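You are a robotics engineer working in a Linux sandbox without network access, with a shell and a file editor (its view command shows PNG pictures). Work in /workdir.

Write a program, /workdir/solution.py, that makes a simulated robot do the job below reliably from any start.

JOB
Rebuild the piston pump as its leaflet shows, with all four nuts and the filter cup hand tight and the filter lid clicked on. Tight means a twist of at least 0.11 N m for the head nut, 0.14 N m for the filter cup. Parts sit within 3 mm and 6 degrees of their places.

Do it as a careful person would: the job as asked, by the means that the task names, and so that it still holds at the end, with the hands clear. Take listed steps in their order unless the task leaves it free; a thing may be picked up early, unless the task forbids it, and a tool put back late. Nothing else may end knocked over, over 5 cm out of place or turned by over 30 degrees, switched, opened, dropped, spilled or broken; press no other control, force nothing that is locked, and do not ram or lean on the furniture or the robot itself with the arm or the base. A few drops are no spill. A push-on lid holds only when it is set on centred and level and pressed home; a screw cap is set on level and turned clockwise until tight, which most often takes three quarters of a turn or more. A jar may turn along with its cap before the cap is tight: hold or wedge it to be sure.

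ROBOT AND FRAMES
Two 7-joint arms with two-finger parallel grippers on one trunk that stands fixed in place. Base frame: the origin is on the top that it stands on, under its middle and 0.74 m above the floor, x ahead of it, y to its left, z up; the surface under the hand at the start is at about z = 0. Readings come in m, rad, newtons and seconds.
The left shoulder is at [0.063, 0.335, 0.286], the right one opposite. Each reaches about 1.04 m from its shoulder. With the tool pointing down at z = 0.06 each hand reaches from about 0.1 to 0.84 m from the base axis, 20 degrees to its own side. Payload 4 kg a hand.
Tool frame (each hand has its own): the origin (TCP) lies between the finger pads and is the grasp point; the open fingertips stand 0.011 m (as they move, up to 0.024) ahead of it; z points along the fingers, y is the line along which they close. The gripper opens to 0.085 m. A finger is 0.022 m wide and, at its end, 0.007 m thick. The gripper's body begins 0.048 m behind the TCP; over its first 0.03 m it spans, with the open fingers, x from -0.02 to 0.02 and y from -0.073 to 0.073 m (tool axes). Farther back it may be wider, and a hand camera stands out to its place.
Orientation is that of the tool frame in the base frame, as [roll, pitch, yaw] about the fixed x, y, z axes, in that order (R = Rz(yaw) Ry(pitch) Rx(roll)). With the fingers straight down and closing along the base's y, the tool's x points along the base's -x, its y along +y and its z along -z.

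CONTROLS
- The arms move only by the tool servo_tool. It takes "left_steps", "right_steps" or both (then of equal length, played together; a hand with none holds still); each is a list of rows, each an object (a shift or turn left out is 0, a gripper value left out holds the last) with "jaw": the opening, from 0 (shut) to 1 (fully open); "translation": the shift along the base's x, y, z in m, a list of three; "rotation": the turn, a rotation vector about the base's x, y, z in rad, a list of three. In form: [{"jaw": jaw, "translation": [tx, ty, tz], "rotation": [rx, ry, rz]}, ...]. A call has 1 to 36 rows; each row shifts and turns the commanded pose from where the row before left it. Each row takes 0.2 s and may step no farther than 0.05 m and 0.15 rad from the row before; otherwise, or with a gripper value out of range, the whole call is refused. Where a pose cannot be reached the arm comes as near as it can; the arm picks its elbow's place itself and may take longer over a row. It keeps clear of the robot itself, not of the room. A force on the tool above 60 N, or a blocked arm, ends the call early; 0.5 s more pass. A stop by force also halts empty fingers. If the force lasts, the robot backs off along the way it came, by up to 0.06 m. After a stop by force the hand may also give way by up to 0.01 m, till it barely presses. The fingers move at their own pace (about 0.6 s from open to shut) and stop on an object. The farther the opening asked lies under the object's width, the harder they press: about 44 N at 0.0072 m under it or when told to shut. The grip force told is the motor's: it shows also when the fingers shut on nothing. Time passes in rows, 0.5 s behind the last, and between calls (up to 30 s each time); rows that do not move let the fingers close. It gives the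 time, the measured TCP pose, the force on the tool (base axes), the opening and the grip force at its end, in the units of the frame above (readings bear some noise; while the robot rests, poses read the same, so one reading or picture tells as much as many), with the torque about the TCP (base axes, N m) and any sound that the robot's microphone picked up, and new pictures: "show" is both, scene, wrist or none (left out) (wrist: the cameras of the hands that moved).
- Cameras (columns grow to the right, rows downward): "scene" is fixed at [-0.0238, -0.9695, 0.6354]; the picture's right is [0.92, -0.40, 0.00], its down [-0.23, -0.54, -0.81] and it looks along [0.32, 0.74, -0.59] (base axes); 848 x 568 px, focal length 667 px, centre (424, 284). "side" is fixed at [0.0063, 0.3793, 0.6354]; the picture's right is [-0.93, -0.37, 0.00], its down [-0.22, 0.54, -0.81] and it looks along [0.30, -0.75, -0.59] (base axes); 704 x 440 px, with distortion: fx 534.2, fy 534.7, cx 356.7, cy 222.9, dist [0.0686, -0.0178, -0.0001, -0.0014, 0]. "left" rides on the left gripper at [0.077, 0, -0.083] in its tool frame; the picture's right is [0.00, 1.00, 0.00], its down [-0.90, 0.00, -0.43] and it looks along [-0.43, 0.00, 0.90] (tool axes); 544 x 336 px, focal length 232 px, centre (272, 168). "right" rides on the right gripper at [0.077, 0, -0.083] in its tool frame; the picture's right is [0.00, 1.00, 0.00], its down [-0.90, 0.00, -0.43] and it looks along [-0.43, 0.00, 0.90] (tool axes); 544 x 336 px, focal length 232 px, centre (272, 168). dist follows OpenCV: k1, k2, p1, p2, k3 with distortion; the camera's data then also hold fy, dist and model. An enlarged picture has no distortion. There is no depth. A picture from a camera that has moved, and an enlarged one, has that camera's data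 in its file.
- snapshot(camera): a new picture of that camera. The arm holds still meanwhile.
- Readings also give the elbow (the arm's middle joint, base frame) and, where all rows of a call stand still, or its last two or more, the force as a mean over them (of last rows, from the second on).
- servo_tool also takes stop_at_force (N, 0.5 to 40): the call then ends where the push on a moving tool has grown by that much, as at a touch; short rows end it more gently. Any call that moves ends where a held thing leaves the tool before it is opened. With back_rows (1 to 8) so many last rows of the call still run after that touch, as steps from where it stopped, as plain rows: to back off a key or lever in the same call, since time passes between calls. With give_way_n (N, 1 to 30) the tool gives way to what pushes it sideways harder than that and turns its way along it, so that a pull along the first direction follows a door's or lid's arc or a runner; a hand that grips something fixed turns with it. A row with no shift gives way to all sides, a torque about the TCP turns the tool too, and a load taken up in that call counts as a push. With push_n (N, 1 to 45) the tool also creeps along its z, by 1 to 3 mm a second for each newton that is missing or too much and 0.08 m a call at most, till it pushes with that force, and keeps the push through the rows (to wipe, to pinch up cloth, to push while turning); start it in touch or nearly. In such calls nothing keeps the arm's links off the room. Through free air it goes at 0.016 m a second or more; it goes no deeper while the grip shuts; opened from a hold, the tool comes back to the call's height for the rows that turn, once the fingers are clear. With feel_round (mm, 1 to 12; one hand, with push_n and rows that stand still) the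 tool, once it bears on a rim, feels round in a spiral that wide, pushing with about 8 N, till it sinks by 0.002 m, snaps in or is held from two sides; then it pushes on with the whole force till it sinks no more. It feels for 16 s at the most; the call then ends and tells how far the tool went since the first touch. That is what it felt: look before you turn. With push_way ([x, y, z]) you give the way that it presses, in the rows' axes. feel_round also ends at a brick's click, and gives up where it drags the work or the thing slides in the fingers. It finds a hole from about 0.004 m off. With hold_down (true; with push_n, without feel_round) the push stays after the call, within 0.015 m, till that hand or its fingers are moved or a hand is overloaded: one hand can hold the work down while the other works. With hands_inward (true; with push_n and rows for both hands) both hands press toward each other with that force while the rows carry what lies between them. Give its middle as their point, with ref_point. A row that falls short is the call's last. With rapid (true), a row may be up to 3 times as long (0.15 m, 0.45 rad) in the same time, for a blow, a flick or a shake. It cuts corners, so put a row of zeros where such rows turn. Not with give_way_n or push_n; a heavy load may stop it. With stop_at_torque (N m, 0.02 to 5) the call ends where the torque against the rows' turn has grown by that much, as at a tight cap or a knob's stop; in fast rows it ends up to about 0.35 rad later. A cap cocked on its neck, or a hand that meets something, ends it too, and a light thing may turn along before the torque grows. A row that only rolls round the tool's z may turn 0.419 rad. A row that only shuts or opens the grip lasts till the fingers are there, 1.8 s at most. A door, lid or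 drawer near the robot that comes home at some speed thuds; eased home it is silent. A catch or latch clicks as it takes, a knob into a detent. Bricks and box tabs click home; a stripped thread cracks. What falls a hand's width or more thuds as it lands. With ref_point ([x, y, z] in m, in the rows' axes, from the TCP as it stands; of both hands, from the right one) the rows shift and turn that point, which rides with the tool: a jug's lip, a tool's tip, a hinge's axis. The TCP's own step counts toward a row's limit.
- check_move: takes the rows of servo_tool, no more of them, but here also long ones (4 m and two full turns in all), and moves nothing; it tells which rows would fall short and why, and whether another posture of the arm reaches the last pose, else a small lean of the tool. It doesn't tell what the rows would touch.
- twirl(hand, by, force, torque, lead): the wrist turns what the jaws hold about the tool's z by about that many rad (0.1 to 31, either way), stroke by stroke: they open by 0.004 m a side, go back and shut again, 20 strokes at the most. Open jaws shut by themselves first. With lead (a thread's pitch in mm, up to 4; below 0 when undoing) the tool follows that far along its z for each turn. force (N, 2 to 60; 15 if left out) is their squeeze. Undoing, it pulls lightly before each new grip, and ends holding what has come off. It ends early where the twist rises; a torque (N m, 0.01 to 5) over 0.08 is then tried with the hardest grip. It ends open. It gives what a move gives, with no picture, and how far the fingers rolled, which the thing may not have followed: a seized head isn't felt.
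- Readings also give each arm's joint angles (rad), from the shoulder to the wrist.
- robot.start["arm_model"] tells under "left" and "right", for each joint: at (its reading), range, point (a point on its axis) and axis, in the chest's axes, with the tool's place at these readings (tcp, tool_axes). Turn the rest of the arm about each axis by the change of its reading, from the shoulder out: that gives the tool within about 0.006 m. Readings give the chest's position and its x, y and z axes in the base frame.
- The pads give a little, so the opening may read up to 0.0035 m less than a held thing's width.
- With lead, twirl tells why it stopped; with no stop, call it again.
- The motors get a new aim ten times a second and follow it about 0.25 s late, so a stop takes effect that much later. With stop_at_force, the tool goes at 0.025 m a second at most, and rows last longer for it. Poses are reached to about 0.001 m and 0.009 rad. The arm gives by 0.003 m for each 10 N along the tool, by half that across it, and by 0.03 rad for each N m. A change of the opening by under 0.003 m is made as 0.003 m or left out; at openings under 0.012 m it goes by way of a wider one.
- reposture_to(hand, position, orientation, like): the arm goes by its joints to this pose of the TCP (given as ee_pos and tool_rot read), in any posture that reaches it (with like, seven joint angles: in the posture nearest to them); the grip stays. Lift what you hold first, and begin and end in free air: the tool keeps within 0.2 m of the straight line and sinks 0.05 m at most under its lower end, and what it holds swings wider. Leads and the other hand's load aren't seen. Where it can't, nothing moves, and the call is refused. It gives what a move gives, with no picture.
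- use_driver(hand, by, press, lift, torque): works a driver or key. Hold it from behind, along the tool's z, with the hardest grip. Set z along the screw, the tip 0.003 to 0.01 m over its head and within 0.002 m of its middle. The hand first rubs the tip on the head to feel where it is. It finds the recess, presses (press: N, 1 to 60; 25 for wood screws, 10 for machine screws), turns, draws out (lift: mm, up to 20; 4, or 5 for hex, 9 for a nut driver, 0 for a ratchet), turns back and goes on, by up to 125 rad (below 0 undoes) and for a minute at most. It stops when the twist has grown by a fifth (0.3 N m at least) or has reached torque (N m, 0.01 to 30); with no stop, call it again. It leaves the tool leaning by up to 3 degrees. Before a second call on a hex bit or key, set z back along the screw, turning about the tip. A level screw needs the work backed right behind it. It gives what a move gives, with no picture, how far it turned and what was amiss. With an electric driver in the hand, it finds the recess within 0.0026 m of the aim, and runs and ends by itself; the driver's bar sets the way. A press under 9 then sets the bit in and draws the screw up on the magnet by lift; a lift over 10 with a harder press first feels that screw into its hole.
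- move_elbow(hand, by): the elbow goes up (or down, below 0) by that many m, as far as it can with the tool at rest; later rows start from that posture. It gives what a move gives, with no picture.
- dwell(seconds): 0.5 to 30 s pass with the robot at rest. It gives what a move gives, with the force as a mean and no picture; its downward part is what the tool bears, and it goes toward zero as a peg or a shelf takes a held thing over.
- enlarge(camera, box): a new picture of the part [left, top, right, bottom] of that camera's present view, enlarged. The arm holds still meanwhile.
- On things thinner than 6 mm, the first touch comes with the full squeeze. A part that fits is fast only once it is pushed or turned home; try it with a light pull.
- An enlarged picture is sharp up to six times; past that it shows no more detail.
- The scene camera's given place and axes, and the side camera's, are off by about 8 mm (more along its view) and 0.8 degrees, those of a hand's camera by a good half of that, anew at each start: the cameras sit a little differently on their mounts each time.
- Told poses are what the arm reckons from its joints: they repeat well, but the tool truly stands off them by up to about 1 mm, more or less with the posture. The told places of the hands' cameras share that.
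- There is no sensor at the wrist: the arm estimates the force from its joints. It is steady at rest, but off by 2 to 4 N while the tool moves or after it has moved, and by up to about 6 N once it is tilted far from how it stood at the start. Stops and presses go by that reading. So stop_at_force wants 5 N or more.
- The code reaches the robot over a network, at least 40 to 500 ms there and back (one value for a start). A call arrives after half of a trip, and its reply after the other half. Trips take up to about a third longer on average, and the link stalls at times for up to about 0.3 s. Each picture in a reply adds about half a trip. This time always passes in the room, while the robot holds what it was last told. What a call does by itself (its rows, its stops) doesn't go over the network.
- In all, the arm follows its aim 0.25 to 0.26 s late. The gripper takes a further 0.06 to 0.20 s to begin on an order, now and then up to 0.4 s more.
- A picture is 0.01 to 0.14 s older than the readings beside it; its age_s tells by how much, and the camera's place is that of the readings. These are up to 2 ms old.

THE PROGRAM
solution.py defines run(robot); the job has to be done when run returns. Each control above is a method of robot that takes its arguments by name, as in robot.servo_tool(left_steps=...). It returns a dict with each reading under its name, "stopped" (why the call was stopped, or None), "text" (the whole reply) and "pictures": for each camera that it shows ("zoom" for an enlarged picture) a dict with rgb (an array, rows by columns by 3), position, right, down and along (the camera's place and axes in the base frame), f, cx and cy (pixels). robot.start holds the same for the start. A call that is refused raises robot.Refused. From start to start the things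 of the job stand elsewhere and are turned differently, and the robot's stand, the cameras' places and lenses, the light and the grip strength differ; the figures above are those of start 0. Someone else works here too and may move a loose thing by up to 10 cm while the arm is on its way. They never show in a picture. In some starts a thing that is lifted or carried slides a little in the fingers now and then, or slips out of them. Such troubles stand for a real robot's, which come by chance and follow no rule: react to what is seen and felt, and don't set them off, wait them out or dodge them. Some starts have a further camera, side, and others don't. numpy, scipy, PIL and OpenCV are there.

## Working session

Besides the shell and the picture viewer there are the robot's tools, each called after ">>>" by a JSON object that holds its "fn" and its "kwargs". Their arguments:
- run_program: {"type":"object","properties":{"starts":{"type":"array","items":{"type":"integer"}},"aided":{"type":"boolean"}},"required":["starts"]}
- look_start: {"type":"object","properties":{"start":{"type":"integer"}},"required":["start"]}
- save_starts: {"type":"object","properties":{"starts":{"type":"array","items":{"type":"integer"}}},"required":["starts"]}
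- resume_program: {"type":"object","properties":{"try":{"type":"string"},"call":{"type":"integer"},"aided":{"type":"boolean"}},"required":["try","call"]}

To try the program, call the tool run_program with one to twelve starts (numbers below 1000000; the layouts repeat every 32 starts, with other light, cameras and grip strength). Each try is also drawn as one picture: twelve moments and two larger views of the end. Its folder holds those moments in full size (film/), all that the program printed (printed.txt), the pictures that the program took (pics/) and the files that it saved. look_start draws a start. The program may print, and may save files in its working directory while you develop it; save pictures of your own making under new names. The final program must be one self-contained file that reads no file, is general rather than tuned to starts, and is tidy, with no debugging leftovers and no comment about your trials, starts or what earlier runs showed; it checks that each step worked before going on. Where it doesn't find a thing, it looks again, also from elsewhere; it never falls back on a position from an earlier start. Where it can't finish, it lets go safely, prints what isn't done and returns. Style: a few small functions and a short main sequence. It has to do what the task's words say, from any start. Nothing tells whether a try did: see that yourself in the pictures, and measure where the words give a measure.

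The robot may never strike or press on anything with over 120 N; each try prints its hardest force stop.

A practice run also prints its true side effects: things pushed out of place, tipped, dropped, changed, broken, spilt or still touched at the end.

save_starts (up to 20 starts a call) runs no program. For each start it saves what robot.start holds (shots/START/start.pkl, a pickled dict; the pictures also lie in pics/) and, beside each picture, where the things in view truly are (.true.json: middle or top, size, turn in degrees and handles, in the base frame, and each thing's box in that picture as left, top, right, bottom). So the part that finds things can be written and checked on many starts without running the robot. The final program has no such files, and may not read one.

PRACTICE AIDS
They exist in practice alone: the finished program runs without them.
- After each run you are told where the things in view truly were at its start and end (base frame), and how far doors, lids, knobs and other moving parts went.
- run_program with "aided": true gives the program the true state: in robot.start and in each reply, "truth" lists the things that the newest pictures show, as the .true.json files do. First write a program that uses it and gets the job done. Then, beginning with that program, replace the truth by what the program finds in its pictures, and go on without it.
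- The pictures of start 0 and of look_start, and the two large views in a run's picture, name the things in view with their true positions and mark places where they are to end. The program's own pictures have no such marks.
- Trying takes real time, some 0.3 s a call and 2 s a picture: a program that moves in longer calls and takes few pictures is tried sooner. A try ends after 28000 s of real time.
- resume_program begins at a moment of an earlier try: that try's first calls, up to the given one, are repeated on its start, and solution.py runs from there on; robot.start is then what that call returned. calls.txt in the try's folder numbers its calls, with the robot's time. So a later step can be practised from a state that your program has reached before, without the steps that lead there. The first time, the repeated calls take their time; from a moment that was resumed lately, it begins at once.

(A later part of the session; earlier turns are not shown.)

```bash
cd /workdir; cat src/f_job.py
```

```text
# ---------------------------------------------------------------- the bench

# Polar stations (wrist distance, bearing, lean) from which the hand camera sees the whole bench.
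SURVEY = [(290, -1.55, 0), (300, -0.9, 0), (370, -0.72, 0.33), (370, -0.2, 0.3), (300, -0.25, 0), (300, 0.4, 0),
          (363, 0.33, 0.33), (345, 0.8, 0.47), (389, 1.28, 0.3), (300, 1.05, 0), (270, 1.72, 0)]
WIDE = (136, 32, 408, 200)
HOVER = 60


class Bench:
    """What the robot knows of the pump and the things round it, and how the hand moves among them."""

    def __init__(self, arm):
        self.arm, self.pump, self.things, self.surveys = arm, Thing(CRANKCASE, None), [], 0
        self.load = self.taken = None        # the thing in the fingers, and how it sat there at first (tool frame)
        self.fixed, self.calibrated, self.fell_at = [POLE], False, None
        self.wanted, self.tried = list(PARTS), []        # tried: the things that the hand has set out to pick up

    def survey(self, sought=None):
        """Looks the whole bench over, each time from other places than the last."""
        for _ in range(4):
            turn, height = ((0, 400), (-0.22, 370), (0.2, 385))[self.surveys % 3]
            self.surveys += 1
            views = self.sweep(turn, height)
            if not self.find_pump(views):
                continue
            views += self.look_round(self.pump.middle if self.fell_at is None else self.fell_at)
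            if self.calibrated or self.calibrate(views):
                return self.take_stock(views, sought)
        raise Trouble("the crankcase was not found")

    def take_stock(self, views, sought):
        leaflet, self.fell_at = find_leaflet(views, self.pump.where), None
        for view in views:
            view.screens += leaflet + [self.pump, POLE]
        parts = [part for part in find(views, self.wanted) if self.pump.distance([part.middle]) > 0]
        self.things = leaflet + parts + find(views, [NUT_BLOCK]) + find(views, [PISTON_BLOCK])
        if sought in BULKY and not any(part.kind is sought and part.score > 0.6 for part in parts):
            known = [thing for thing in self.obstacles() if thing.score > 0.55 and thing.kind in PARTS and
                     thing.kind is not sought]
            self.things += find_tumbled(views, sought, known + leaflet + [POLE])

    def sweep(self, turn, height):
        arm, views = self.arm, []
        arm.swing(arm.raised(arm.station(), height))
        arm.grip(OPEN)
        arm.relax()
        for radius, way, lean in SURVEY[::1 if arm.station()[1] < 0 else -1]:
            arm.swing((radius, min(way + turn, 1.72), height, 0, lean))
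            views.append(arm.picture(WIDE))
        return views

    def find_pump(self, views):
        found = [thing for view in views for thing in find([view], [self.pump.kind]) if thing.score > 0.35]
        if found:
            best = max(found, key=lambda thing: thing.score)
            turn = 0 if self.pump.where is None else round(wrap(self.pump.yaw - best.yaw) / np.pi) * np.pi
            self.pump.where = moved(best.where, turn=turn * UP)
        return bool(found)

    def look_round(self, spot):
        """Views of this spot from three sides, or from as near to it as the hand can get."""
        views = []
        for side, height in ((2.0, 250), (0, 205), (-2.0, 250)):
            yaw = bearing(spot - self.arm.shoulder) + side
            options = [(np.hypot(x, y), OPEN, hand_pose((spot[0] + x, spot[1] + y, height), yaw))
                       for x in range(-150, 151, 50) for y in range(-150, 151, 50)]
            with contextlib.suppress(Trouble):
                self.travel(choose(self, options, least=15))
            views.append(self.arm.picture((136, 52, 408, 220)))
        return views

    def calibrate(self, views):
        """Finds how the camera sits on the hand, from views of the crankcase all round and one of the fingers.

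        The black pulley then tells which way round the crankcase stands.
        """
        arm, pump = self.arm, self.pump
        arm.grip(15)
        shape, front = pads(arm.width), (10, 0, 12)
        own = arm.close_up(apply(arm.tool, np.vstack(shape.corners)), 12)
        own.screens = []
        hand, score = fit_near(own, shape, own.tool)
        mount, where = fit_mount([view for view in views if view.shows(pump.where[None, :3, 3])[0]], pump.kind.shape,
                                 pump.where, apply(inv(CAMERA), front), apply(inv(own.camera) @ hand, front))
        self.calibrated = score > 0.5 and all(edge_equations(view, pump.kind.shape, where, 2)[3] > 0.3 for view in views[-3:])
        if self.calibrated:
            for view in views:
                view.camera = view.told @ mount
            wheel = PULLEY.shape.middle + [(x, 0, z) for x in (-16, 0, 16) for z in (5, 20)]
            ways_round = where, moved(where, turn=np.pi * UP)
            arm.mount, pump.where = mount, min(ways_round, key=lambda way: brightness(views[-3:], apply(way, wheel)))
        return self.calibrated

    def best(self, kind):
        """The likeliest thing of this kind. Those far from the pump may belong to another kit, small ones above all."""
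        def rank(thing):
            beyond = max(norm(thing.middle[:2] - self.pump.middle[:2]) - 335, 0)
            return thing.score - beyond / 600 - (kind in (NUT, VALVE)) * min(beyond / 60, 0.25)

        def tries(thing):
            return sum(other.kind is kind and other.covers(thing) for other in self.tried)

        found = [thing for thing in self.things if thing.kind is kind and rank(thing) > 0.28 + 0.05 * bool(tries(thing))
                 and norm((thing.middle - self.arm.shoulder)[:2]) > 95]
        return max(found, key=lambda thing: rank(thing) - 0.1 * tries(thing), default=None)

    def obstacles(self):
        return self.things + self.fixed + [self.pump, Thing(PULLEY, self.pump.where)]

    def gaps(self, points, but=None):
        """How far the points keep from the bench's top and from each thing near them."""
        low, high = points.min(0), points.max(0)
        things = [thing for thing in self.obstacles() if thing.score > (0.45 if thing.kind in PARTS else 0.35)
                  and norm(np.clip(thing.middle, low, high) - thing.middle) < thing.kind.shape.radius + 25
                  and not (but and thing.kind in PARTS and thing.covers(but))]
        return np.array([low[2]] + [thing.distance(points) for thing in things])

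    def route(self, goal, opening):
        """Polar stations that lead over everything in the way to above the pose. The hand rolls without lean."""
        arm = self.arm
        points = hand_points(round(max(arm.width, opening or 0)))
        if self.load:
            points = np.r_[points, self.load.corners]
        ends = [arm.station(), arm.polar(goal)]
        if abs(ends[1][3] - ends[0][3]) > 1.5:
            ends[1:1] = [end * (1, 1, 1, 1, 0) for end in ends]
        for height in range(int(self.pump.kind.shape.top + points[:, 2].max()) + 18, 400, 30):
            stations = [arm.raised(end, height) for end in ends]
            if all(self.gaps(apply(tool, points)).min() > 15 for tool in arm.arc(stations)):
                break
        return stations

    def travel(self, goal, opening=None):
        """Moves to above the pose, and comes down to it feeling for what isn't known."""
        arm = self.arm
        arm.relax()
        stations = self.route(goal, opening)
        arrived = arm.swing(*stations, opening=opening)
        if arrived and arm.relax():
            arrived = arm.swing(stations[-1])
        if arrived and stations[-1][2] > goal[2, 3] + 5:
            arrived = arm.swing(arm.polar(goal), stop_at_force=14)
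        self.check_load()
        if not arrived or norm((goal - arm.tool)[:3, 3]) > 12:
            raise Trouble("the hand's way was blocked")

    def check_load(self):
        if self.load and not self.arm.holds(self.load.width(np.eye(4)), 9):
            name, self.load, self.fell_at = self.load.kind.name, None, self.arm.tool[:3, 3]
            raise Trouble(f"the {name} left the fingers")

    def release(self):
        self.load = None
        self.arm.grip(self.arm.width + 9)

    def measure_load(self):
        """Looks how the load sits in the fingers, in which it may have slid and turned. Gives the tool's pose."""
        self.check_load()
        load, shape = self.load, self.load.kind.shape
        view = self.arm.close_up(apply(self.arm.tool, load.corners), 8)
        view.screens.append(self.pump)
        last, held = view.tool @ load.where, view.tool @ self.taken
        where, load.score = refine([view], shape, search(view, shape, [last], 5), FREE, held=held)
        if load.score < 0.55:
            slid = [moved(held, -drop * UP, turn * view.tool[:3, 1])
                    for drop in np.arange(0, 18, 2) for turn in (0, -0.1, 0.1, -0.22, 0.22)]
            other, score = refine([view], shape, search(view, shape, slid, 2), FREE, held=held)
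            if score > load.score + 0.03:
                where, load.score = other, score
        if load.score > 0.33:
            load.where = inv(view.tool) @ where
        return view.tool

    def measure_pump(self, *screens):
        """Fits the pump's pose from close by and gives the view. Where it has been moved, finds it again."""
        arm, pump = self.arm, self.pump
        top = pump.kind.shape.top
        view = arm.close_up(apply(pump.where, [(*corner, z) for corner in DECK for z in (top - 84, top + 10)]), 10)
        view.screens += screens
        where, score = refine([view], pump.kind.shape, search(view, pump.kind.shape, [pump.where], 6), FLAT)
        view.screens = view.screens[:1]
        if score > 0.4:
            pump.where = where
            return view
        arm.swing(arm.raised(arm.station(), 340))
        if not self.find_pump([arm.picture((70, 0, 474, 250))]):
            self.survey()


# ---------------------------------------------------------------- picking up

def with_tips_at(tips, thing):
    return tips @ pose(-fingertip(thing.width(tips)) * UP)


def kept_above(tips, thing, down, margin):
    """The fingertips' pose, drawn back so that they keep off what the thing stands on, or will, with that side down."""
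    reach = np.abs(down @ tips[:3, :2]) @ (11.25, thing.width(tips) / 2 + 13)
    return moved(tips, -max(tips[:3, 3] @ down + reach + margin - (thing.corners @ down).max(), 0) * down)


def spins(kind):
    """The turns about its axis at which a thing can be gripped, each with a cost."""
    return [(spin, 12 * (kind is NUT) * abs(np.sin(3 * spin)))
            for spin in np.arange(0, 6.2, LYING if kind.period == np.pi else np.pi / 12)]


def upright_grasps(thing):
    """Tool poses with the fingers on both sides of the thing. A leaning finger holds with its lower corner."""
    leans = (0.12, -0.12, 0.22, -0.22, 0.3, -0.3, 0.38, -0.38, 0.46, 0.54, 0.62, 0.7)
    holds = [(0, 0), (0, 6), (0, -6)] + [(lean, np.clip(20 * lean, -6, 6)) for lean in leans]
    for (spin, cost), (lean, across) in itertools.product(spins(thing.kind), holds):
        tips = thing.where @ hand_pose((thing.kind.tips + 5 * abs(np.sin(lean))) * UP, spin, lean)
        yield with_tips_at(kept_above(tips @ pose((across, 0, 0)), thing, -UP, 0.6), thing), cost + abs(across) / 2


def righting_grasps(thing):
    """Tool poses for a fallen thing. Fingers that lean over it can turn it by up to a quarter; others only move it."""
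    kind, middle = thing.kind, thing.middle
    straights = [thing.where @ hand_pose(kind.shape.middle, spin) for spin, _ in spins(kind)]
    slope = min(abs(straight[2, 1]) for straight in straights)
    holds = [(lean, rise, 5 * np.sin(lean)) for lean in (1.1, 1, 0.7, 0.35, 0, -0.2, -0.36) for rise in (-6, -2, 15)]
    holds += [(lean, -4, across) for lean in (0.35, 0.15, 0, -0.15, -0.36) for across in (9, -9)]
    for straight, (lean, rise, across) in itertools.product(straights, holds):
        if abs(straight[2, 1]) > slope + 0.15 or thing.corners[:, 2].max() < middle[2] + rise + 5:
            continue
        tilt = wrap(lean_of(straight) - 0.3) + 0.3
        turn = tilt if tilt < 1.85 else tilt - LYING
        turn *= abs(lean - turn) < 0.72
        tips = moved(straight @ pose(turn=(0, lean - tilt, 0)), rise * UP + across * heading(yaw_of(straight)))
        down = tips[:3, :3] @ (-np.sin(lean - turn), 0, np.cos(lean - turn))
        tips = kept_above(tips, thing, down, kind.tips + 6 if kind is PISTON and turn else 1)
        cost = 6 + rise + 15 * (abs(across) > 5) + 40 * abs(straight[2, 1]) + (25 * abs(lean - turn) if turn else 100)
        yield with_tips_at(kept_above(tips, thing, -UP, 1.2), thing), cost


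def grasps(thing):
    """The tool poses in which the thing can be gripped, each with a cost."""
    return righting_grasps(thing) if thing.tilt > 0.45 else upright_grasps(thing)


def choose(bench, options, but=None, least=1.2):
    """Of these options (cost, opening, tool poses), the first pose of the easiest one that keeps clear of other things."""
    arm, roll = bench.arm, bench.arm.station()[3]

    def crowding(opening, tool):
        floor, *gaps = bench.gaps(apply(tool, hand_points(round(opening))), but)
        if floor < 0.5 or min(gaps, default=least) < least:
            return np.inf
        return min((np.maximum(14 - np.array(gaps), 0) ** 2).sum() / 12, 30) + 30 * max(1 - min(gaps, default=1), 0)

    def cheapest(entries, count):
        return sorted((entry for entry in entries if entry[0] < np.inf), key=lambda entry: entry[0])[:count]

    options = cheapest(((cost + sum(map(arm.strain, tools)) + abs(arm.polar(tools[0])[3] - roll), opening, tools)
                        for cost, opening, *tools in options), 320)
    for _, tools in cheapest(((cost + sum(crowding(opening, tool) for tool in tools), tools)
                              for cost, opening, tools in options), 30):
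        if all(arm.reaches(arm.polar(tool)) for tool in tools):
            return tools[0]
    raise Trouble("the hand finds no way to the place")


def recognise(bench, thing):
    """Makes sure of a thing from close by. Gives the tool's pose."""
    view, kind = bench.arm.close_up(thing.corners, 13), thing.kind
    view.screens.append(bench.pump)
    seen = identify([view], kind, thing.middle, thing.yaw, 10, kind.tilts) if thing.foot < 20 else replace(thing)
    where, seen.score = refine([view], kind.shape, seen.where)
    seen.score *= norm((where - seen.where)[:3, 3]) < 6
    if kind in BULKY and (seen.score < 0.62 or thing.tilt > 0.1):
        seen = max(seen, tumbled([view], thing, 12), key=lambda one: one.score + 0.05 * (one is seen))
    if seen.score < 0.42:
        bench.things.remove(thing)
        raise Trouble(f"the {kind.name} is not where it was seen")
    thing.where = seen.where
    return view.tool


def as_gripped(thing, tool):
    """The thing's pose in the tool frame, once the fingers have centred it and turned it square to them."""
< truncated lines 283-291 >
...], None

    def option(tool, cost=0):
        width = thing.width(tool)
        cost += 15 * (width > 70) + sum(15 * (tool[:3, 1] @ way) ** 4 for way in blocked)
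        return cost if width < OPEN - 3 else np.inf, min(width + 12, OPEN), tool

    bench.tried.append(thing)
    for _ in range(8):
        tool = choose(bench, itertools.starmap(option, grasps(thing)), thing, least=-9)
        width, opening = thing.width(tool), option(tool)[1]
        if above is None or norm(turn_between(above, tool)) > 0.6:
            bench.travel(moved(tool, HOVER * UP), opening)
            above = recognise(bench, thing)
            continue
        arm.glide(moved(tool, 25 * UP), above)
        if arm.shift(-25 * UP, step=5, stop_at_force=8) or arm.tool[2, 3] < tool[2, 3] + 1.5:
            arm.grip(width - 12)
            if arm.holds(width):
                bench.taken = as_gripped(thing, arm.tool)
                bench.load = Thing(kind, bench.taken)
                bench.things.remove(thing)
                if kind is PLATE and 8 < thing.foot < 20:
                    bench.fixed.append(Thing(PLATE_REST, PLATE_REST.resting(thing.middle * (1, 1, 0), thing.yaw)))
                arm.shift(40 * UP, step=15)
                return bench.check_load()
            arm.grip(opening)
        arm.shift(HOVER * UP)
        above, blocked = None, blocked + [tool[:3, 1]]
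    raise Trouble(f"the {kind.name} could not be gripped")


def free_spots(bench, room):
    """The places round the pump that have most room, each with a cost for what it lacks of this much."""
    things = [thing for thing in bench.obstacles() if thing.score > 0.35]
    grid = bench.pump.where[:3, 3] + list(itertools.product(range(-200, 161, 40), range(-260, 261, 40), [0]))
    found = [(max(room - min(thing.distance([at + 5 * UP]) for thing in things), 0), at)
             for at in grid if 260 < norm((at - bench.arm.shoulder)[:2]) < 600]
    return sorted(found, key=lambda spot: spot[0])[:24]


def ways_to_lay(bench):
    """Options for putting the load on a free spot: upright if the grip allows, else so that it can be righted next."""
    load, opening = bench.load, bench.arm.width + 9
    upright = np.arctan2(load.where[0, 2], -load.where[2, 2])
    for tilt in np.array([0, 1, -1, 2]) * LYING:
        if not -0.75 < wrap(upright + tilt) < 1.2 or (load.kind is PISTON and not tilt):
            continue
        tool = hand_pose((0, 0, 0), 0, wrap(upright + tilt))
        regrip = inv(tool) @ min(grasps(Thing(load.kind, tool @ load.where)), key=lambda grasp: grasp[1])[0]
        for (cost, at), yaw in itertools.product(free_spots(bench, load.kind.shape.radius + 40), np.arange(12) * np.pi / 6):
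            tool = hand_pose((0, 0, 0), yaw, wrap(upright + tilt))
            laid = Thing(load.kind, tool @ load.where)
            tool = moved(tool, at - (*laid.middle[:2], laid.foot))
            if tilt:
                yield cost / 2, opening, tool, tool @ regrip
            else:
                yield cost / 2, opening, tool


def set_down(bench):
    """Puts the load on the bench, so that it can be gripped anew."""
    arm, load = bench.arm, bench.load
    bench.measure_load()
    bench.travel(moved(choose(bench, ways_to_lay(bench)), 25 * UP))
    laid = Thing(load.kind, bench.measure_load() @ load.where)
    arm.shift(-(laid.foot + 3) * UP, step=2, stop_at_force=9)
    bench.check_load()
    bench.things.append(Thing(load.kind, arm.tool @ load.where))
    bench.release()
    arm.shift(HOVER * UP, step=10)


# ---------------------------------------------------------------- putting together

FIRST_ROLL, STROKE = 2.6, 5 * np.pi / 3       # after such a stroke back, the fingers meet a nut's flats again


@dataclass
class Step:
    kind: Kind
    seat: tuple             # where the part's foot ends, in the pump's frame
    entry: float            # the foot's height where it first meets the pump
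    release: float          # and where the fingers let go
    fasten: object = None
    put_in: bool = False
    turn: float = 0         # how the part is turned on its seat


def placing_pose(bench, step, height, turn=None):
    """The tool pose that puts the load's foot over its seat at this height."""
    seat = pose((*step.seat[:2], height), (step.turn if turn is None else turn) * UP)
    return bench.pump.where @ seat @ inv(bench.load.where)


def ways_to_place(bench, step):
    """Options for putting the load in. A part that has just been righted is stood up and looked at first."""
    for quarter in range(0, 4, 2 if step.release < 120 else 1):
        tool = placing_pose(bench, step, step.release, quarter * np.pi / 2)
        if (-0.7 if step.kind is PISTON else -0.42) < lean_of(tool) < 0.8:
            yield 20 * (quarter % 2), bench.arm.width + 9, tool


def fetch(bench, step):
    """Gets the step's part into the fingers, in a grip with which it can be put in."""
    for _ in range(7):
        if not bench.load:
            if not bench.best(step.kind):
                raise Trouble(f"no {step.kind.name} was found")
            pick(bench, bench.best(step.kind))
        try:
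            tool = choose(bench, ways_to_place(bench, step))
            step.turn = round(bearing((inv(bench.pump.where) @ tool @ bench.load.where)[:, 0]) / LYING) * LYING
            return
        except Trouble:
            set_down(bench)
    raise Trouble(f"the {step.kind.name} cannot be held so that it goes in")


def bring(bench, step):
    """Carries the load to the pump and lines it up just over its place."""
    arm, clear = bench.arm, max(bench.pump.kind.shape.top + 16, step.entry + 10)
    for _ in range(4):
        above = placing_pose(bench, step, clear)
        bench.travel(moved(above, -50 * heading(yaw_of(above))))
        tool = bench.measure_load()
        if bench.load.score < 0.33:
            raise Trouble(f"the {step.kind.name} was not recognised in the fingers")
        if bench.measure_pump(Thing(step.kind, tool @ bench.load.where)):
            break
    else:
        raise Trouble("the pump was not recognised")
    above = placing_pose(bench, step, clear)
    arm.glide(above, tool)
    arm.glide(placing_pose(bench, step, step.entry + 4), above, stop_at_force=10)
    line_up(bench, step, step.entry + 4)


def line_up(bench, step, height):
    """Corrects the hand's pose until the load is seen straight over its seat."""
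    for _ in range(4):
        tool = bench.measure_load()
        goal = placing_pose(bench, step, height)
        shift, turn = (goal - tool)[:3, 3], turn_between(tool, goal)
        if norm(shift[:2]) < 0.45 and norm(turn) * step.kind.shape.radius < 0.6:
            return
        bench.arm.shift(0.8 * shift, 0.8 * turn)


def lower(bench, step):
    """Lowers the load into its place. Where it catches, it feels round for the way or lines up anew."""
    arm, overrun = bench.arm, 0 if step.kind in (PISTON, FILTER) else 3

    def to_go():
        bench.check_load()
        return (inv(bench.pump.where) @ arm.tool @ bench.load.where)[:3, 3] - (*step.seat[:2], step.release)

    for attempt in range(5):
        free = arm.shift(-min(to_go()[2] + overrun, 8) * UP, step=1, stop_at_force=7)
        if free and to_go()[2] > 4:
            free = arm.shift((3 - to_go()[2]) * UP, step=5, stop_at_force=12)
        if free and to_go()[2] + overrun > 1:
            arm.shift(-(to_go()[2] + overrun) * UP, step=1, stop_at_force=7)
        bench.measure_load()
        gap, guided = to_go()[2], step.entry - step.release - 6        # from there on it slides home by itself
        if gap < max(2 + (attempt > 1), min(guided, 8 + 12 * attempt)) and norm(to_go()[:2]) < 3:
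            return
        if max(guided, 2) < gap < guided + 7.5 and attempt % 2:
            arm.play([{}, {}], push_n=9, feel_round=3, push_way=[0, 0, -1])
        else:
            arm.shift(5 * UP)
            line_up(bench, step, to_go()[2] + step.release)
    raise Trouble(f"the {step.kind.name} does not go into its place")


def seen_on_pump(bench, step):
    """Draws the hand back and gives the part as it is seen over its seat, or None."""
    arm, kind, shape = bench.arm, step.kind, CROWN if step.kind is PISTON else step.kind.shape
    for turn in (0, 0.9, -0.9):
        seat = bench.pump.where @ pose(step.seat)
        goal = hand_pose(apply(seat, (0, 0, max(step.entry - step.seat[2], 10) + 75)), yaw_of(arm.tool) + turn)
        if turn or abs(lean_of(arm.tool)) > 0.15 or norm((goal - arm.tool)[:2, 3]) > 30:
            bench.travel(choose(bench, [(0, arm.width, moved(goal, turn=k * UP)) for k in (0, 2, -2)]))
        else:
            arm.shift(max(goal[2, 3] - arm.tool[2, 3], 0) * UP)
        view = bench.measure_pump(Thing(kind, seat))
        if view:
            view.screens += [] if kind is PISTON else [bench.pump]
            guesses = [bench.pump.where @ pose((*step.seat[:2], height), spin * UP)
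                       for height in np.arange(step.seat[2], step.entry + 3, 1.5)
                       for spin in np.arange(6 if kind is NUT else 1) * np.pi / 18]
            where, score = refine([view], shape, search(view, shape, guesses, 1), reaches=(3, 2, 2))
            if score > 0.3 and norm(apply(inv(bench.pump.where), where[:3, 3])[:2] - step.seat[:2]) < 2.5:
                return Thing(kind, where)


def stroke(arm, kind, pitch, free):
    """Turns the gripped part clockwise as far as the wrist goes: the free turn in one go, then bit by bit.

    Tells whether it is tight. The cup then stops the turn again and again; a nut's corners pry the fingers apart.
    """
    narrowest, stops = arm.width, 0
    options = {} if kind is NUT else {"stop_at_torque": 0.35}
    for _ in range(20):
        room = arm.station()[3] - (FIRST_ROLL - STROKE)
        if room < 0.15:
            return False
        turn = min(room, max(free, np.pi / 6))
        stops = 0 if arm.shift(-turn * pitch * (free > 0) * UP, -turn * UP, swing=0.21, **options) else stops + 1
        free -= room - (arm.station()[3] - (FIRST_ROLL - STROKE))
        narrowest = min(narrowest, arm.width)
        if stops == 3 or (kind is NUT and arm.width > narrowest + 0.95):
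            return True
        if "out of reach" in arm.reading["text"]:
            break
    arm.grip(arm.width + 12)
    raise Trouble(f"the wrist could not turn the {kind.name}")


def screw_down(bench, step, part):
    """Screws the part down, stroke by stroke, until it is tight."""
    arm, kind, size = bench.arm, step.kind, part.width(part.where)
    pitch, tips = (1 / (2 * np.pi), 9) if kind is NUT else (1.5 / (2 * np.pi), 15)      # pitch per rad
    foot = np.clip(part.foot + 1.5, step.seat[2], step.release)
    free = (foot - step.seat[2]) / pitch - 1.2
    radius, way = arm.polar(hand_pose(part.middle, 0))[:2]
    roll = FIRST_ROLL - (way + FIRST_ROLL - part.yaw) % (kind.period or 0.01)
    station = np.array([radius, way, foot + tips + fingertip(size), roll, 0])
    arm.relax()
    arm.swing(arm.raised(station, arm.tool[2, 3]), opening=size + 12)
    arm.swing(station, stop_at_force=12)
    for _ in range(int(free / STROKE) + 5):
        arm.grip(size - 12)
        if not arm.holds(size):
            arm.grip(size + 12)
            raise Trouble(f"the {kind.name} could not be gripped for turning")
        tight = stroke(arm, kind, pitch, free)
        arm.grip(size + 12)
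        if tight:
            return
        arm.shift(0 * UP, STROKE * UP, swing=0.21)
        free, roll = free - (roll - FIRST_ROLL + STROKE), FIRST_ROLL
    raise Trouble(f"the {kind.name} does not get tight")


def press_home(bench, step, part):
    """Presses on the lid's middle with the shut fingertips until it has clicked."""
    arm = bench.arm
    top = apply(part.where, (0, 0, 18))
    bench.travel(hand_pose(top + (fingertip(0) + 12) * UP, yaw_of(arm.tool)), 0)
    for force in (32, 40):
        arm.shift(-30 * UP, step=1.6, stop_at_force=force)
        arm.shift(15 * UP, step=5)
        if "snap" in arm.heard:
            return
    raise Trouble("the lid did not click")


STEPS = ([Step(CYLINDER, (0, 0, 50), 134, 50), Step(PISTON, (0, 0, 24), 55, 47), Step(PLATE, (0, 0, 94), 134, 94)]
         + [Step(VALVE, (*pocket, 98), 102, 98) for pocket in POCKETS] + [Step(HEAD, (0, 0, 102), 134, 102)]
         + [Step(NUT, (*stud, 122), 134, 128, screw_down) for stud in STUDS]
         + [Step(CUP, (0, 0, 128), 137, 133, screw_down), Step(FILTER, (0, 0, 139), 158, 141.5),
            Step(LID, (0, 0, 153), 158, 154, press_home)])


def install(bench, step):
    """Puts the step's part in, unless it is there already, fastens it and checks that it sits in its place."""
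    def height_of(part):
        if not part:
            step.put_in = False
            raise Trouble(f"the {step.kind.name} is not seen on the pump")
        return part.where[2, 3] - bench.pump.where[2, 3]

    if not step.put_in:
        fetch(bench, step)
        bring(bench, step)
        bench.arm.heard = ""
        lower(bench, step)
        bench.release()
        step.put_in = True
    part = seen_on_pump(bench, step)
    if height_of(part) > (step.release if step.fasten else step.seat[2]) + 3.3:
        step.put_in = False
        bench.things.append(part)
        pick(bench, part)
        raise Trouble(f"the {step.kind.name} caught on its way down")
    if step.fasten:
        step.fasten(bench, step, part)
        part = seen_on_pump(bench, step)
        if height_of(part) > step.seat[2] + 3.3:
            raise Trouble(f"the {step.kind.name} is not down on its seat")
    bench.pump.add(Thing(step.kind, bench.pump.where @ pose(step.seat, (part.yaw - bench.pump.yaw) * (step.kind is NUT) * UP)))
    bench.wanted.remove(step.kind)


def persevere(bench, step):
    """Does the step. After trouble it looks the bench over and tries again, in the end with a new grip."""
    for attempt in range(7):
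        try:
            if attempt > 1 and bench.load:
                set_down(bench)
            if attempt and not bench.load and not step.put_in:
                bench.survey(step.kind)
            return install(bench, step)
        except (Trouble, bench.arm.robot.Refused) as trouble:
            print(f"Trouble: {trouble}.")
    raise Trouble(f"the {step.kind.name} could not be fitted")


def park(arm):
    """Swings the idle arm out of the way."""
    here = arm.raised(arm.station(), 390) - (40, 0, 0, 0, 0)
    arm.swing(here, (400, 0.9, 400, here[3], 0))


def run(robot):
    bench, steps = Bench(Arm(robot, "right")), list(STEPS)
    try:
        park(Arm(robot, "left"))
        bench.survey()
        while steps:
            persevere(bench, steps[0])
            steps.pop(0)
    except (Trouble, robot.Refused) as trouble:
        print(f"Stopped: {trouble}. Not done: {', '.join(step.kind.name for step in steps)}.")
        if bench.load:
            with contextlib.suppress(Trouble, robot.Refused):
                set_down(bench)
    bench.arm.swing(bench.arm.raised(bench.arm.station(), 320))
```

```bash
cd /workdir; sed -n 278,296p src/f_job.py; cat src/e_arm.py
```

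```text
    return view.tool


def as_gripped(thing, tool):
    """The thing's pose in the tool frame, once the fingers have centred it and turned it square to them."""
    held = inv(tool) @ thing.where
    spin = bearing(held[1]) - np.pi / 2
    held = held @ pose(turn=(wrap(4 * spin) / 4 if thing.kind.period == np.pi else spin) * UP)
    return moved(held, (0, -apply(held, thing.kind.shape.middle)[1], 0))


def pick(bench, thing):
    """Hovers over the thing and takes it. Where a finger meets something, it tries another way round."""
    arm, kind, blocked, above = bench.arm, thing.kind, [], None

    def option(tool, cost=0):
        width = thing.width(tool)
        cost += 15 * (width > 70) + sum(15 * (tool[:3, 1] @ way) ** 4 for way in blocked)
        return cost if width < OPEN - 3 else np.inf, min(width + 12, OPEN), tool
# ---------------------------------------------------------------- the arm

OPEN, WRIST, FOREARM, UPPER_ARM = 85, 309.5, 314, 421
NEAREST, FARTHEST = 250, 712     # the wrist's reach from the shoulder
CAMERA = pose((76.8, 0, -82.6), (0, -0.445, 0)) @ pose(turn=(0, 0, np.pi / 2))
PICTURE = np.array([544, 336])


class Trouble(Exception):
    """A step did not work."""


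def hand_pose(at, yaw, lean=0.0):
    """Fingers down, the camera on the side that yaw points to, and the fingers leant towards that side."""
    return pose(at, (0, 0, yaw)) @ pose(turn=(np.pi, 0, 0)) @ pose(turn=(0, lean, 0))


def yaw_of(tool):
    return np.arctan2(tool[0, 1], -tool[1, 1])


def lean_of(tool):
    return np.arctan2(tool[2, 0], -tool[2, 2])


def levelled(tool):
    """The pose with the line between its fingers made level."""
    return hand_pose(tool[:3, 3], yaw_of(tool), lean_of(tool))


def fingertip(width):
    """How far ahead of the TCP the fingertips stand at this opening."""
    return 24 - 13 * (max(width, 0) / OPEN) ** 2.6


def fingers(width):
    """The pads, the fingers' backs and their linkage."""
    tip = fingertip(width)
    pieces = (22.5, 0, 8, tip - 8, tip), (22.5, 0, 15, tip - 38, tip - 8), (40, 6, 31, -78, tip - 38)
    return Shape([(slab(breadth, outer - inner + 0.5, y=side * (width + inner + outer) / 2), low, high)
                  for side in (1, -1) for breadth, inner, outer, low, high in pieces])


def pads(width):
    """The nearly shut fingers' pads and the plates behind them, true to size. Their short ends count several times."""
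    layers, ends = ((0, 1.65), (1.65, 6.75)), (-12.5, 22)
    return Shape([(slab(21.2, b - a, x=-0.4, y=side * (width + a + b) / 2), *ends) for side in (1, -1) for a, b in layers],
                 [([(10.2, side * (width / 2 + y)) for y in (0, 6.75)], z, -1) for side in (1, -1) for z in ends] * 2)


@functools.cache
def hand_points(width):
    """Points all over the fingers, the gripper's body, the camera and the wrist, in the tool frame."""
    palm = slab(40, width + 20), -78, fingertip(width) - 48
    body = Shape([palm, (slab(46, 50, x=80), -112, -66), (slab(60, 30, x=50), -150, -112)]
                 + [(disc(96, sides=10), z - 50, z) for z in range(-110, -300, -50)])
    grids = [itertools.product(*(np.linspace(low, high, 2 + int((high - low) / (4 if high - low < 35 else 12)))
                                 for low, high in zip(box.min(0), box.max(0)))) for box in fingers(width).corners]
    return np.r_[list(itertools.chain(*grids)), body.edges[:, :3]]


class Arm:
    def __init__(self, robot, side):
        self.robot, self.side, self.reading = robot, side, robot.start
        joints = np.array(robot.start["arm_model"][side]["point"]) + robot.start["chest position"]
        self.shoulder = np.r_[joints[0, :2], joints[1, 2]] * 1000
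        self.lens = {key: robot.start["pictures"][side][key] for key in ("f", "cx", "cy")}
        self.mount, self.heard = np.eye(4), ""

    def call(self, control, **arguments):
        self.reading = getattr(self.robot, control)(**arguments)
        self.heard += self.reading["text"].partition("heard:")[2].partition("\n")[0]
        return self.reading

    @property
    def tool(self):
        turn = Rotation.from_euler("xyz", self.reading[self.side + "_tool_rot"]).as_rotvec()
        return pose(np.array(self.reading[self.side + "_ee_pos"]) * 1000, turn)

    @property
    def joints(self):
        return self.reading[self.side + "_joint angles"]

    @property
    def width(self):
        return self.reading[self.side + "_gripper_width"] * 1000

    def holds(self, width, within=3.5):
        return abs(self.width - width) < within and self.reading[self.side + "_grasp_force"] > 6

    def rows(self, path):
        return [{"translation": ((b - a)[:3, 3] / 1000).tolist(), "rotation": turn_between(a, b).tolist()}
                for a, b in zip([self.tool] + path, path)]

    def play(self, rows, opening=None, **options):
        """Runs the rows. Tells whether they ran to their end."""
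        if opening is not None:
            rows[0]["jaw"] = float(np.clip(opening / OPEN, 0, 1))
        return not any(self.call("servo_tool", **{self.side + "_steps": rows[k:k + 36]}, **options)["stopped"]
                       for k in range(0, len(rows), 36))

    def shift(self, by, turn=(0, 0, 0), step=30, swing=0.12, **options):
        count = int(max(norm(by) / step, norm(turn) / swing)) + 1
        shifts = np.diff(np.linspace(0, by, count + 1).round(1), axis=0) / 1000       # rows resolve 0.1 mm
        return self.play([{"translation": shift.tolist(), "rotation": (np.array(turn) / count).tolist()}
                          for shift in shifts], **options)

    def glide(self, goal, start=None, **options):
        start = self.tool if start is None else start
        return self.shift((goal - start)[:3, 3], turn_between(start, goal), **options)

    def grip(self, opening):
        self.play([{}, {}], opening)

    def polar(self, tool):
        """The wrist's distance and bearing from the shoulder, the TCP's height, the hand's roll and its lean."""
        out = apply(levelled(tool), (0, 0, -WRIST)) - self.shoulder
        return np.array([norm(out[:2]), bearing(out), tool[2, 3], wrap(yaw_of(tool) - bearing(out)), lean_of(tool)])

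    def station(self):
        """The present pose in polar form, with the roll counted as the last joint stands."""
        here, joint = self.polar(self.tool), self.joints[6] + self.joints[4] * (self.joints[5] < 0)
        here[3] = joint + wrap(here[3] - joint)
        return here

    def from_polar(self, radius, way, height, roll, lean):
        tool = hand_pose((0, 0, height), way + roll, lean)
        tool[:2, 3] = (self.shoulder + radius * heading(way) + WRIST * tool[:3, 2])[:2]
        return tool

    def raised(self, station, height):
        """The station at this height or above, drawn in as far as the arm's reach needs."""
        height = max(height, station[2])
        rise = height + WRIST * np.cos(station[4]) - self.shoulder[2]
        return np.r_[min(station[0], np.sqrt(FARTHEST ** 2 - rise ** 2)), station[1], height, station[3:]]

    def arc(self, stations):
        """Poses a row apart through these polar stations. Such a path swings round the arm's own base."""
        path = []
        for a, b in zip(stations, stations[1:]):
            radius, way, height, _, lean = np.abs(b - a)
            length = np.hypot(np.hypot(radius, way * max(a[0], b[0])), height) + WRIST * (lean + way * max(
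                abs(np.sin(a[4])), abs(np.sin(b[4]))))
            count = int(np.ceil(max(length / 46, (abs((b - a)[[1, 3]].sum()) + lean) / 0.14) - 0.02))
            path += [self.from_polar(*(a + (b - a) * (k + 1) / count)) for k in range(count)]
        return path

    def swing(self, *stations, **options):
        if abs(self.tool[2, 1]) > 0.02:
            self.glide(levelled(self.tool))
        return self.play(self.rows(self.arc([self.station(), *map(np.array, stations)])) or [{}], **options)

    def relax(self):
        """Where the joints have strayed towards their ends, rises and takes the plain posture, with the elbow on top."""
        flipped = abs(self.joints[4]) > 2
        strayed = flipped or abs(self.joints[2]) > 1.1
        if strayed:
            self.swing(self.raised(self.station(), 360 if flipped else 230))
            _, way, _, roll, _ = self.polar(self.tool)
            with contextlib.suppress(self.robot.Refused):
                self.call("reposture_to", hand=self.side, position=self.reading[self.side + "_ee_pos"],
                          orientation=self.reading[self.side + "_tool_rot"], like=[way, 0.1, 0, 1.5, 0, 1.6, roll])
        return strayed

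    def strain(self, tool):
        """How awkward the pose is for the arm; infinite where it is out of reach."""
        out = apply(levelled(tool), (0, 0, -WRIST)) - self.shoulder
        span, (radius, way, _, roll, lean) = norm(out), self.polar(tool)
        margin = min(span - NEAREST, FARTHEST - span, 100 * (2.85 - abs(roll)), 300 * (2.1 - abs(way)))
        if margin < 0:
            return np.inf
        pitch = np.arctan2(radius, out[2]) + np.arccos((span ** 2 + FOREARM ** 2 - UPPER_ARM ** 2) / (2 * span * FOREARM))
        forearm = (np.sin(pitch) * heading(way) + np.cos(pitch) * UP) @ tool[:3, :3]
        last_joint = bearing(forearm)
        return max(20 - margin, 0) / 4 + abs(roll) / 4 + 30 * abs(lean) + 20 * max(abs(last_joint) - 2.6, 0)

    def reaches(self, station):
        path = self.arc([self.station(), station])
        rows = self.rows(path[::-1 - len(path) // 30][::-1]) or [{}]
        return "would fall short" not in self.robot.check_move(**{self.side + "_steps": rows})["text"]

    def picture(self, box):
        """Enlarges this box of the hand camera's view, at most six times."""
        half = np.clip((np.array(box[2:]) - box[:2]) / 2, PICTURE / 12, PICTURE / 2)
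        middle = np.clip((np.array(box[2:]) + box[:2]) / 2, half, PICTURE - half)
        reply = self.robot.enlarge(camera=self.side, box=np.r_[middle - half, middle + half].round().astype(int).tolist())
        view = View(reply["pictures"]["zoom"], self.mount)
        view.tool = view.told @ inv(CAMERA)
        view.screens.append(Thing(Kind("fingers", fingers(self.width), GREY), view.tool))
        return view

    def close_up(self, points, margin):
        points = apply(inv(self.tool @ CAMERA @ self.mount), points)
        scale = self.lens["f"] / np.maximum(points[:, 2:], 20)
        pixels = points[:, :2] * scale + (self.lens["cx"], self.lens["cy"])
        return self.picture(np.r_[(pixels - margin * scale).min(0), (pixels + margin * scale).max(0)])
```

```bash
cd /workdir; cat dev/wrap.py; cat st.sh lg.sh; wc -l src/*.py
```

```text
# ================= development wrapper
import pickle, time, traceback, os
np.set_printoptions(suppress=True, precision=2, linewidth=220)
LOGF = open('log.txt', 'w'); SHOTS = []; NV = [0]; SPY = [None]
def log(*a): LOGF.write(' '.join(str(x) for x in a) + '\n'); LOGF.flush()
def print(*a): log('PRINT', *a)
class Spy:
    def __init__(s, r): s.r = r; s.start = r.start; s.Refused = r.Refused; s.n = 0; s.truth = []
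    def __getattr__(s, n):
        def f(**k):
            s.n += 1
            if time.time() - T0 > LIMIT: raise TimeoutError('real time limit')
            try: r = getattr(s.r, n)(**k)
            except s.Refused as e: log('REFUSED', n, e); raise
            if n == 'enlarge':
                s.truth = r.get('truth', []); SHOTS.append(dict(r['pictures']['zoom'], truth=s.truth))
            elif n == 'check_move':
                if 'fall short' in r['text']: log('  #%d' % s.n, 'check', r['text'][:300].replace('\n', ' | '))
            elif 'clock' in r:
                o = {a: b for a, b in k.items() if 'steps' not in a}
                extra = [l for l in r['text'].split('\n') if not l.startswith(('left', 'right_', 'chest', 'clock', 'right joints', 'truth'))]
                log('  #%d' % s.n, r['clock'], n[:5], len(k.get('right_steps', [])), o or '', np.array(r['right_ee_pos']) * 1e3, 'F', r['right_wrist_force'], 'Mz', r['right_moment'][2], 'w', '%.1f' % (r['right_gripper_width'] * 1e3), r['right_grasp_force'], '|q', np.array(r['right_joint angles']), 'el', r['right_elbow'][2], '|', *extra)
            return r
        return f
def show(v, shape, where, name):
    im = v.rgb.astype(np.uint8).copy()
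    for p in v.edges(shape, where)[1]: cv2.circle(im, tuple((p * 16).round().astype(int).tolist()), 10, (0, 255, 0), -1, cv2.LINE_AA, 4)
    NV[0] += 1; cv2.putText(im, '%d %s' % (NV[0], name), (4, 14), 0, 0.5, (255, 255, 0)); cv2.imwrite('v%03d.jpg' % NV[0], im[..., ::-1]); return NV[0]
def desc(w): return '%s yaw %.1f tilt %s' % (w[:3, 3], np.degrees(bearing(w[:, 0])), np.degrees(w[:2, 2]))
_refine = refine; LASTS = [0]
def refine(views, shape, where, freedom=LEVEL, reaches=(6, 4, 3, 2, 2), held=None):
    w, s = _refine(views, shape, where, freedom, reaches, held)
    caller = __import__('sys')._getframe(1); who = caller.f_code.co_name
    if who in ('seen_on_pump', 'measure_pump', 'measure_load', 'recognise'):
        n = show(views[0], shape, w, who + ' %.2f' % s)
        log(' fit', n, who, desc(w), 'score %.2f' % s, '' if held is None else 'off %s' % (apply(w, shape.middle) - apply(held, shape.middle)))
    return w, s
_identify = identify
def identify(views, kind, at, yaw, reach, tilts):
    t = _identify(views, kind, at, yaw, reach, tilts)
    if __import__('sys')._getframe(1).f_code.co_name != 'find':
        log(' fit', 'hover', kind.name, desc(t.where), 'moved', t.middle - at, 'score %.2f' % t.score, 'SIDE %d' % (t.tilt / LYING), ['%.2f' % _identify(views, kind, at, yaw, reach, [k]).score for k in tilts if len(tilts) > 1])
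    return t
_tumbled = tumbled
def tumbled(views, near, reach):
    t = _tumbled(views, near, reach); n = show(views[0], t.kind.shape, t.where, 'tumbled %.2f' % t.score) if len(views) == 1 else ''
    log(' fit', n, 'tumbled', t.kind.name, t.middle, 'tilt %.2f foot %.1f score %.2f' % (t.tilt, t.foot, t.score)); return t
_fit_near = fit_near
def fit_near(view, shape, where):
    w, s = _fit_near(view, shape, where); log(' calib fingers %.2f' % s, show(view, shape, w, 'fingers')); return w, s
_fit_mount = fit_mount
def fit_mount(views, shape, where, told, seen):
    m, w = _fit_mount(views, shape, where, told, seen); q = apply(inv(m), told)
    log(' calib', seen / seen[2] * q[2] - q, '%.1f' % (seen[2] - q[2]), ['%.2f' % edge_equations(v, shape, w, 2)[3] for v in views]); return m, w
_survey = Bench.survey
def survey(self, sought=None):
    a = len(SHOTS); log('SURVEY'); _survey(self, sought)
    pickle.dump(dict(shots=SHOTS[a:], mount=self.arm.mount), open('survey%d.pkl' % self.surveys, 'wb'))
    log(' mount', self.arm.mount[:3, 3], turn_between(np.eye(4), self.arm.mount) * 1e3, 'pump', desc(self.pump.where))
    for k in [*dict.fromkeys(self.wanted), NUT_BLOCK, PISTON_BLOCK, LEAFLET]:
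        log(' found', k.name, *['%.2f@%.0f,%.0f,%.0f%s' % (t.score, *t.middle, '(%.1f)' % t.tilt if t.tilt else '') for t in self.things if t.kind is k and (t.score > 0.4 or k is LEAFLET)])
Bench.survey = survey
KK = {k.name: k for k in PARTS + [NUT_BLOCK, PISTON_BLOCK, LEAFLET]}
_persevere = persevere
def persevere(bench, step):
    i = [s is step for s in STEPS].index(True); sh = bench.pump.kind.shape
    log('STEP', i, step.kind.name, 'call', SPY[0].n, 'real %.0f' % (time.time() - T0)); del SHOTS[:]
    pickle.dump(dict(step=i, mount=bench.arm.mount, shoulder=bench.arm.shoulder, lens=bench.arm.lens, pump=(sh.solids, sh.marks, bench.pump.where), things=[(t.kind.name, t.where, t.score) for t in bench.things], surveys=bench.surveys), open('state%d.pkl' % i, 'wb'))
    try: return _persevere(bench, step)
    finally:
        if KEEP: pickle.dump(SHOTS, open('shots%d.pkl' % i, 'wb'))
if NOSCREW:
    for _s in [s for s in STEPS if s.kind is NUT][NOSCREW - 1:]: _s.fasten, _s.seat = None, (*_s.seat[:2], 128)
_run = run; T0 = time.time()
def run(robot):
    SPY[0] = robot = Spy(robot)
    try:
        if not RESUME: return _run(robot)
        S = pickle.loads(RESUME); arm = Arm.__new__(Arm); arm.heard = ''; arm.robot, arm.side, arm.mount, arm.shoulder, arm.lens = robot, 'right', S['mount'], S['shoulder'], S['lens']
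        arm.call('dwell', seconds=0.5); bench = Bench(arm); bench.calibrated, bench.surveys, bench.wanted = True, S['surveys'], PARTS[S['step']:]
        bench.pump = Thing(replace(CRANKCASE, shape=Shape(*S['pump'][:2])), S['pump'][2]); bench.things = [Thing(KK[n], w, s) for n, w, s in S['things'] if n in KK]
        if 'experiment' in globals(): return experiment(bench, S['step'])
        for step in STEPS[S['step']:LAST]: persevere(bench, step)
    except Exception: log('CRASH', traceback.format_exc())
    finally: log('END real %.0f' % (time.time() - T0))
#!/bin/bash
# st.sh run step [lines]: log of one step without survey moves
./lg.sh $1 | awk -v s="STEP $2 " -v e="STEP $(($2+1)) " 'index($0,e)==1{exit} index($0,s)==1{p=1} /^SURVEY/{q=1;if(p)print} /^ mount/{q=0} p&&!q' | grep -v "^ found" | sed -E "s/stopped in row ([0-9]+) \(right hand\): the (force|torque).*/STOP\1 \2/; s/\{'stop_at_force': ([0-9]+)\}/sf\1/; s/\{'stop_at_torque': ([0-9.]+)\}/st\1/; s/  +/ /g" | head -${3:-70}
#!/bin/bash
# lg.sh run_dir [from_pattern] : compact log
sed -E 's/ \|q .* el [0-9.]+ \|//; s/servo //' runs/$1/log.txt | cut -c1-${W:-190}
  117 src/a_geom.py
  122 src/b_parts.py
  175 src/c_fit.py
  113 src/d_find.py
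  198 src/e_arm.py
  619 src/f_job.py
 1344 total
```

```bash
cd /workdir; W=200 ./st.sh 036_start125 2 90; grep -n "^ found\|^ mount" runs/036_start125/log.txt
```

```text
STEP 2 valve plate call 85 real 360
 #87 173.7 5 [376.5 96.2 167.7] F [-1.5, -1.1, 0.5] Mz 0.02 w 68.1 0.0
 #88 177.6 2 sf14 [377.1 96.7 92.3] F [-0.9, 0.4, -0.1] Mz 0.12 w 68.1 0.0
 fit hover valve plate [377.15 97.46 11.5 ] yaw 85.6 tilt [0. 0.] moved [ 0.23 1.12 -0. ] score 0.62 SIDE 0 ['0.62', '0.57']
 fit 22 recognise [377.07 96.99 10.25] yaw 85.6 tilt [0. 0.] score 0.85 
 #91 180.4 2 [376.2 97.9 58.1] F [-2.3, 0.9, 0.5] Mz 0.12 w 68.1 0.0
 #92 182.7 6 sf8 [376.6 96.9 32.8] F [-0.6, -1.3, 0.4] Mz 0.14 w 68.1 0.0
 #93 184.1 2 [376.8 97.1 33.3] F [-0.6, -1.2, 0.8] Mz 0.15 w 55.9 34.9
 #94 185.5 3 [376.6 97.3 73.7] F [-0.6, -0.8, -2.7] Mz -0.07 w 55.9 34.6
 #96 188.3 8 [ 280. -105.6 172.9] F [-1.2, -0.8, 0.7] Mz -0.02 w 43.7 0.0
PRINT Trouble: the valve plate left the fingers.
SURVEY
 mount [ 2.12 -4.42 -1.73] [-5.12 -6.65 -0.66] pump [279.66 -55.94 -0. ] yaw -90.2 tilt [0. 0.]
 #131 280.4 10 [ 295.7 -178.8 161.5] F [-1.1, -1.9, -0.5] Mz -0.23 w 84.9 0.0
 #132 284.5 2 sf14 [ 295.6 -178.8 78.2] F [1.9, 0.1, 0.9] Mz 0.06 w 84.9 0.1
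 fit hover valve plate [ 296.9 -178.58 8. ] yaw 73.8 tilt [ 0. -0.] moved [0.7 0.09 0. ] score 0.66 SIDE 2 ['0.61', '0.66']
 fit 23 recognise [ 296.47 -178.46 7.4 ] yaw 73.8 tilt [ 0. -0.] score 0.86 
 #135 290.5 17 [ 300. -169.5 161.7] F [-1.5, -1.2, 1.0] Mz 0.03 w 68.8 0.1
 #136 294.6 2 sf14 [ 299.7 -169.9 80.7] F [-0.7, -1.6, 0.8] Mz 0.25 w 68.8 0.0
 fit hover valve plate [ 296.71 -178.49 8. ] yaw 73.9 tilt [ 0. -0.] moved [-0.18 0.09 0. ] score 0.57 SIDE 2 ['0.53', '0.57']
 fit 24 recognise [ 296.81 -178.17 6.64] yaw 73.9 tilt [ 0. -0.] score 0.87 
 fit 25 tumbled valve plate [ 296.79 -178.24 2.85] tilt 3.14 foot -1.4 score 0.88
 #139 301.5 2 [ 298. -170. 46.1] F [-0.2, -0.4, 0.4] Mz 0.01 w 68.8 0.0
 #140 303.6 6 sf8 [ 298.6 -169.4 20.9] F [0.2, -2.1, -1.4] Mz 0.15 w 68.8 0.0
 #141 305.2 2 [ 298.4 -169.4 21. ] F [0.1, -2.0, -1.2] Mz 0.03 w 55.9 35.1
 #142 306.6 3 [ 298.1 -170. 61.1] F [-1.3, -3.0, -2.7] Mz 0.02 w 55.9 34.9
 fit 26 measure_load [ 296.7 -178.95 48.07] yaw 73.9 tilt [-0.1 -0.33] score 0.49 off [ 0.06 0.18 -0.24]
 fit 27 measure_load [ 296.69 -178.94 48.06] yaw 73.9 tilt [-0.1 -0.33] score 0.50 off [ 0.05 0.18 -0.25]
PRINT Trouble: the hand finds no way to the place.
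 fit 28 measure_load [ 296.67 -179.08 47.94] yaw 73.9 tilt [-0.11 -0.33] score 0.47 off [ 0.05 0.16 -0.26]
 fit 29 measure_load [ 296.65 -179.07 47.93] yaw 73.9 tilt [-0.11 -0.34] score 0.47 off [ 0.03 0.17 -0.27]
PRINT Trouble: the hand finds no way to the place.
 fit 30 measure_load [ 296.69 -179.07 47.96] yaw 73.9 tilt [-0.1 -0.35] score 0.47 off [ 0.07 0.17 -0.24]
 fit 31 measure_load [ 296.66 -179.06 47.95] yaw 73.9 tilt [-0.11 -0.35] score 0.47 off [ 0.05 0.17 -0.25]
PRINT Trouble: the hand finds no way to the place.
 fit 32 measure_load [ 296.67 -179.07 47.95] yaw 73.9 tilt [-0.11 -0.34] score 0.47 off [ 0.06 0.17 -0.25]
 fit 33 measure_load [ 296.66 -179.07 47.94] yaw 73.9 tilt [-0.11 -0.35] score 0.48 off [ 0.05 0.17 -0.26]
PRINT Trouble: the hand finds no way to the place.
 fit 34 measure_load [ 296.67 -179.08 47.95] yaw 73.9 tilt [-0.11 -0.33] score 0.46 off [ 0.05 0.16 -0.25]
 fit 35 measure_load [ 296.65 -179.07 47.94] yaw 73.9 tilt [-0.11 -0.34] score 0.47 off [ 0.04 0.16 -0.26]
PRINT Trouble: the hand finds no way to the place.
 fit 36 measure_load [ 296.69 -179.08 47.96] yaw 73.9 tilt [-0.11 -0.34] score 0.47 off [ 0.07 0.16 -0.24]
 fit 37 measure_load [ 296.67 -179.07 47.95] yaw 73.9 tilt [-0.11 -0.35] score 0.47 off [ 0.06 0.16 -0.25]
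PRINT Trouble: the hand finds no way to the place.
PRINT Stopped: the valve plate could not be fitted. Not done: valve plate, disc valve, disc valve, cylinder head, head nut, head nut, head nut, head nut, filter cup, pleated filter, filter lid.
 fit 38 measure_load [ 296.66 -179.08 47.95] yaw 73.9 tilt [-0.11 -0.33] score 0.45 off [ 0.05 0.15 -0.25]
 fit 39 measure_load [ 296.65 -179.07 47.94] yaw 73.9 tilt [-0.11 -0.33] score 0.45 off [ 0.04 0.16 -0.26]
 #150 321.4 6 [ 298.1 -169.5 319.9] F [-2.4, -1.5, -2.2] Mz 0.07 w 55.9 34.7
END real 614
24: mount [ 2.12 -4.42 -1.73] [-5.12 -6.65 -0.66] pump [279.79 -55.79   0.  ] yaw -89.8 tilt [0. 0.]
25: found finned cylinder 0.87@225,173,22
26: found piston 0.50@161,31,50
27: found valve plate 0.72@377,96,16
28: found disc valve 0.64@266,102,7 0.62@194,-306,19 0.44@209,372,7
29: found cylinder head 0.63@108,-71,11
30: found head nut 0.78@203,-275,19 0.76@193,-357,8 0.73@416,-157,8 0.69@231,-153,8 0.48@248,350,8 0.45@247,302,19
31: found filter cup 0.61@381,-239,15
32: found pleated filter 0.67@407,-50,13
33: found filter lid 0.83@342,-340,7
34: found nut block
35: found piston block 0.47@345,205,16
36: found leaflet 1.00@606,-56,71
117: mount [ 2.12 -4.42 -1.73] [-5.12 -6.65 -0.66] pump [279.66 -55.94  -0.  ] yaw -90.2 tilt [0. 0.]
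118: found valve plate 0.66@296,-179,4
119: found disc valve 0.69@194,-306,19 0.50@21,-401,19(1.6) 0.48@207,374,7
120: found cylinder head 0.62@108,-71,11
121: found head nut 0.73@193,-357,8 0.72@231,-153,8 0.72@203,-275,19 0.70@416,-157,8 0.52@581,213,19(1.6) 0.49@248,346,19 0.47@247,302,19
122: found filter cup 0.63@380,-239,15 0.51@656,-739,25(1.6)
123: found pleated filter 0.64@407,-50,13
124: found filter lid 0.84@342,-340,7
125: found nut block 0.64@205,-246,6
126: found piston block 0.71@344,206,16
127: found leaflet 1.00@606,-56,71
```

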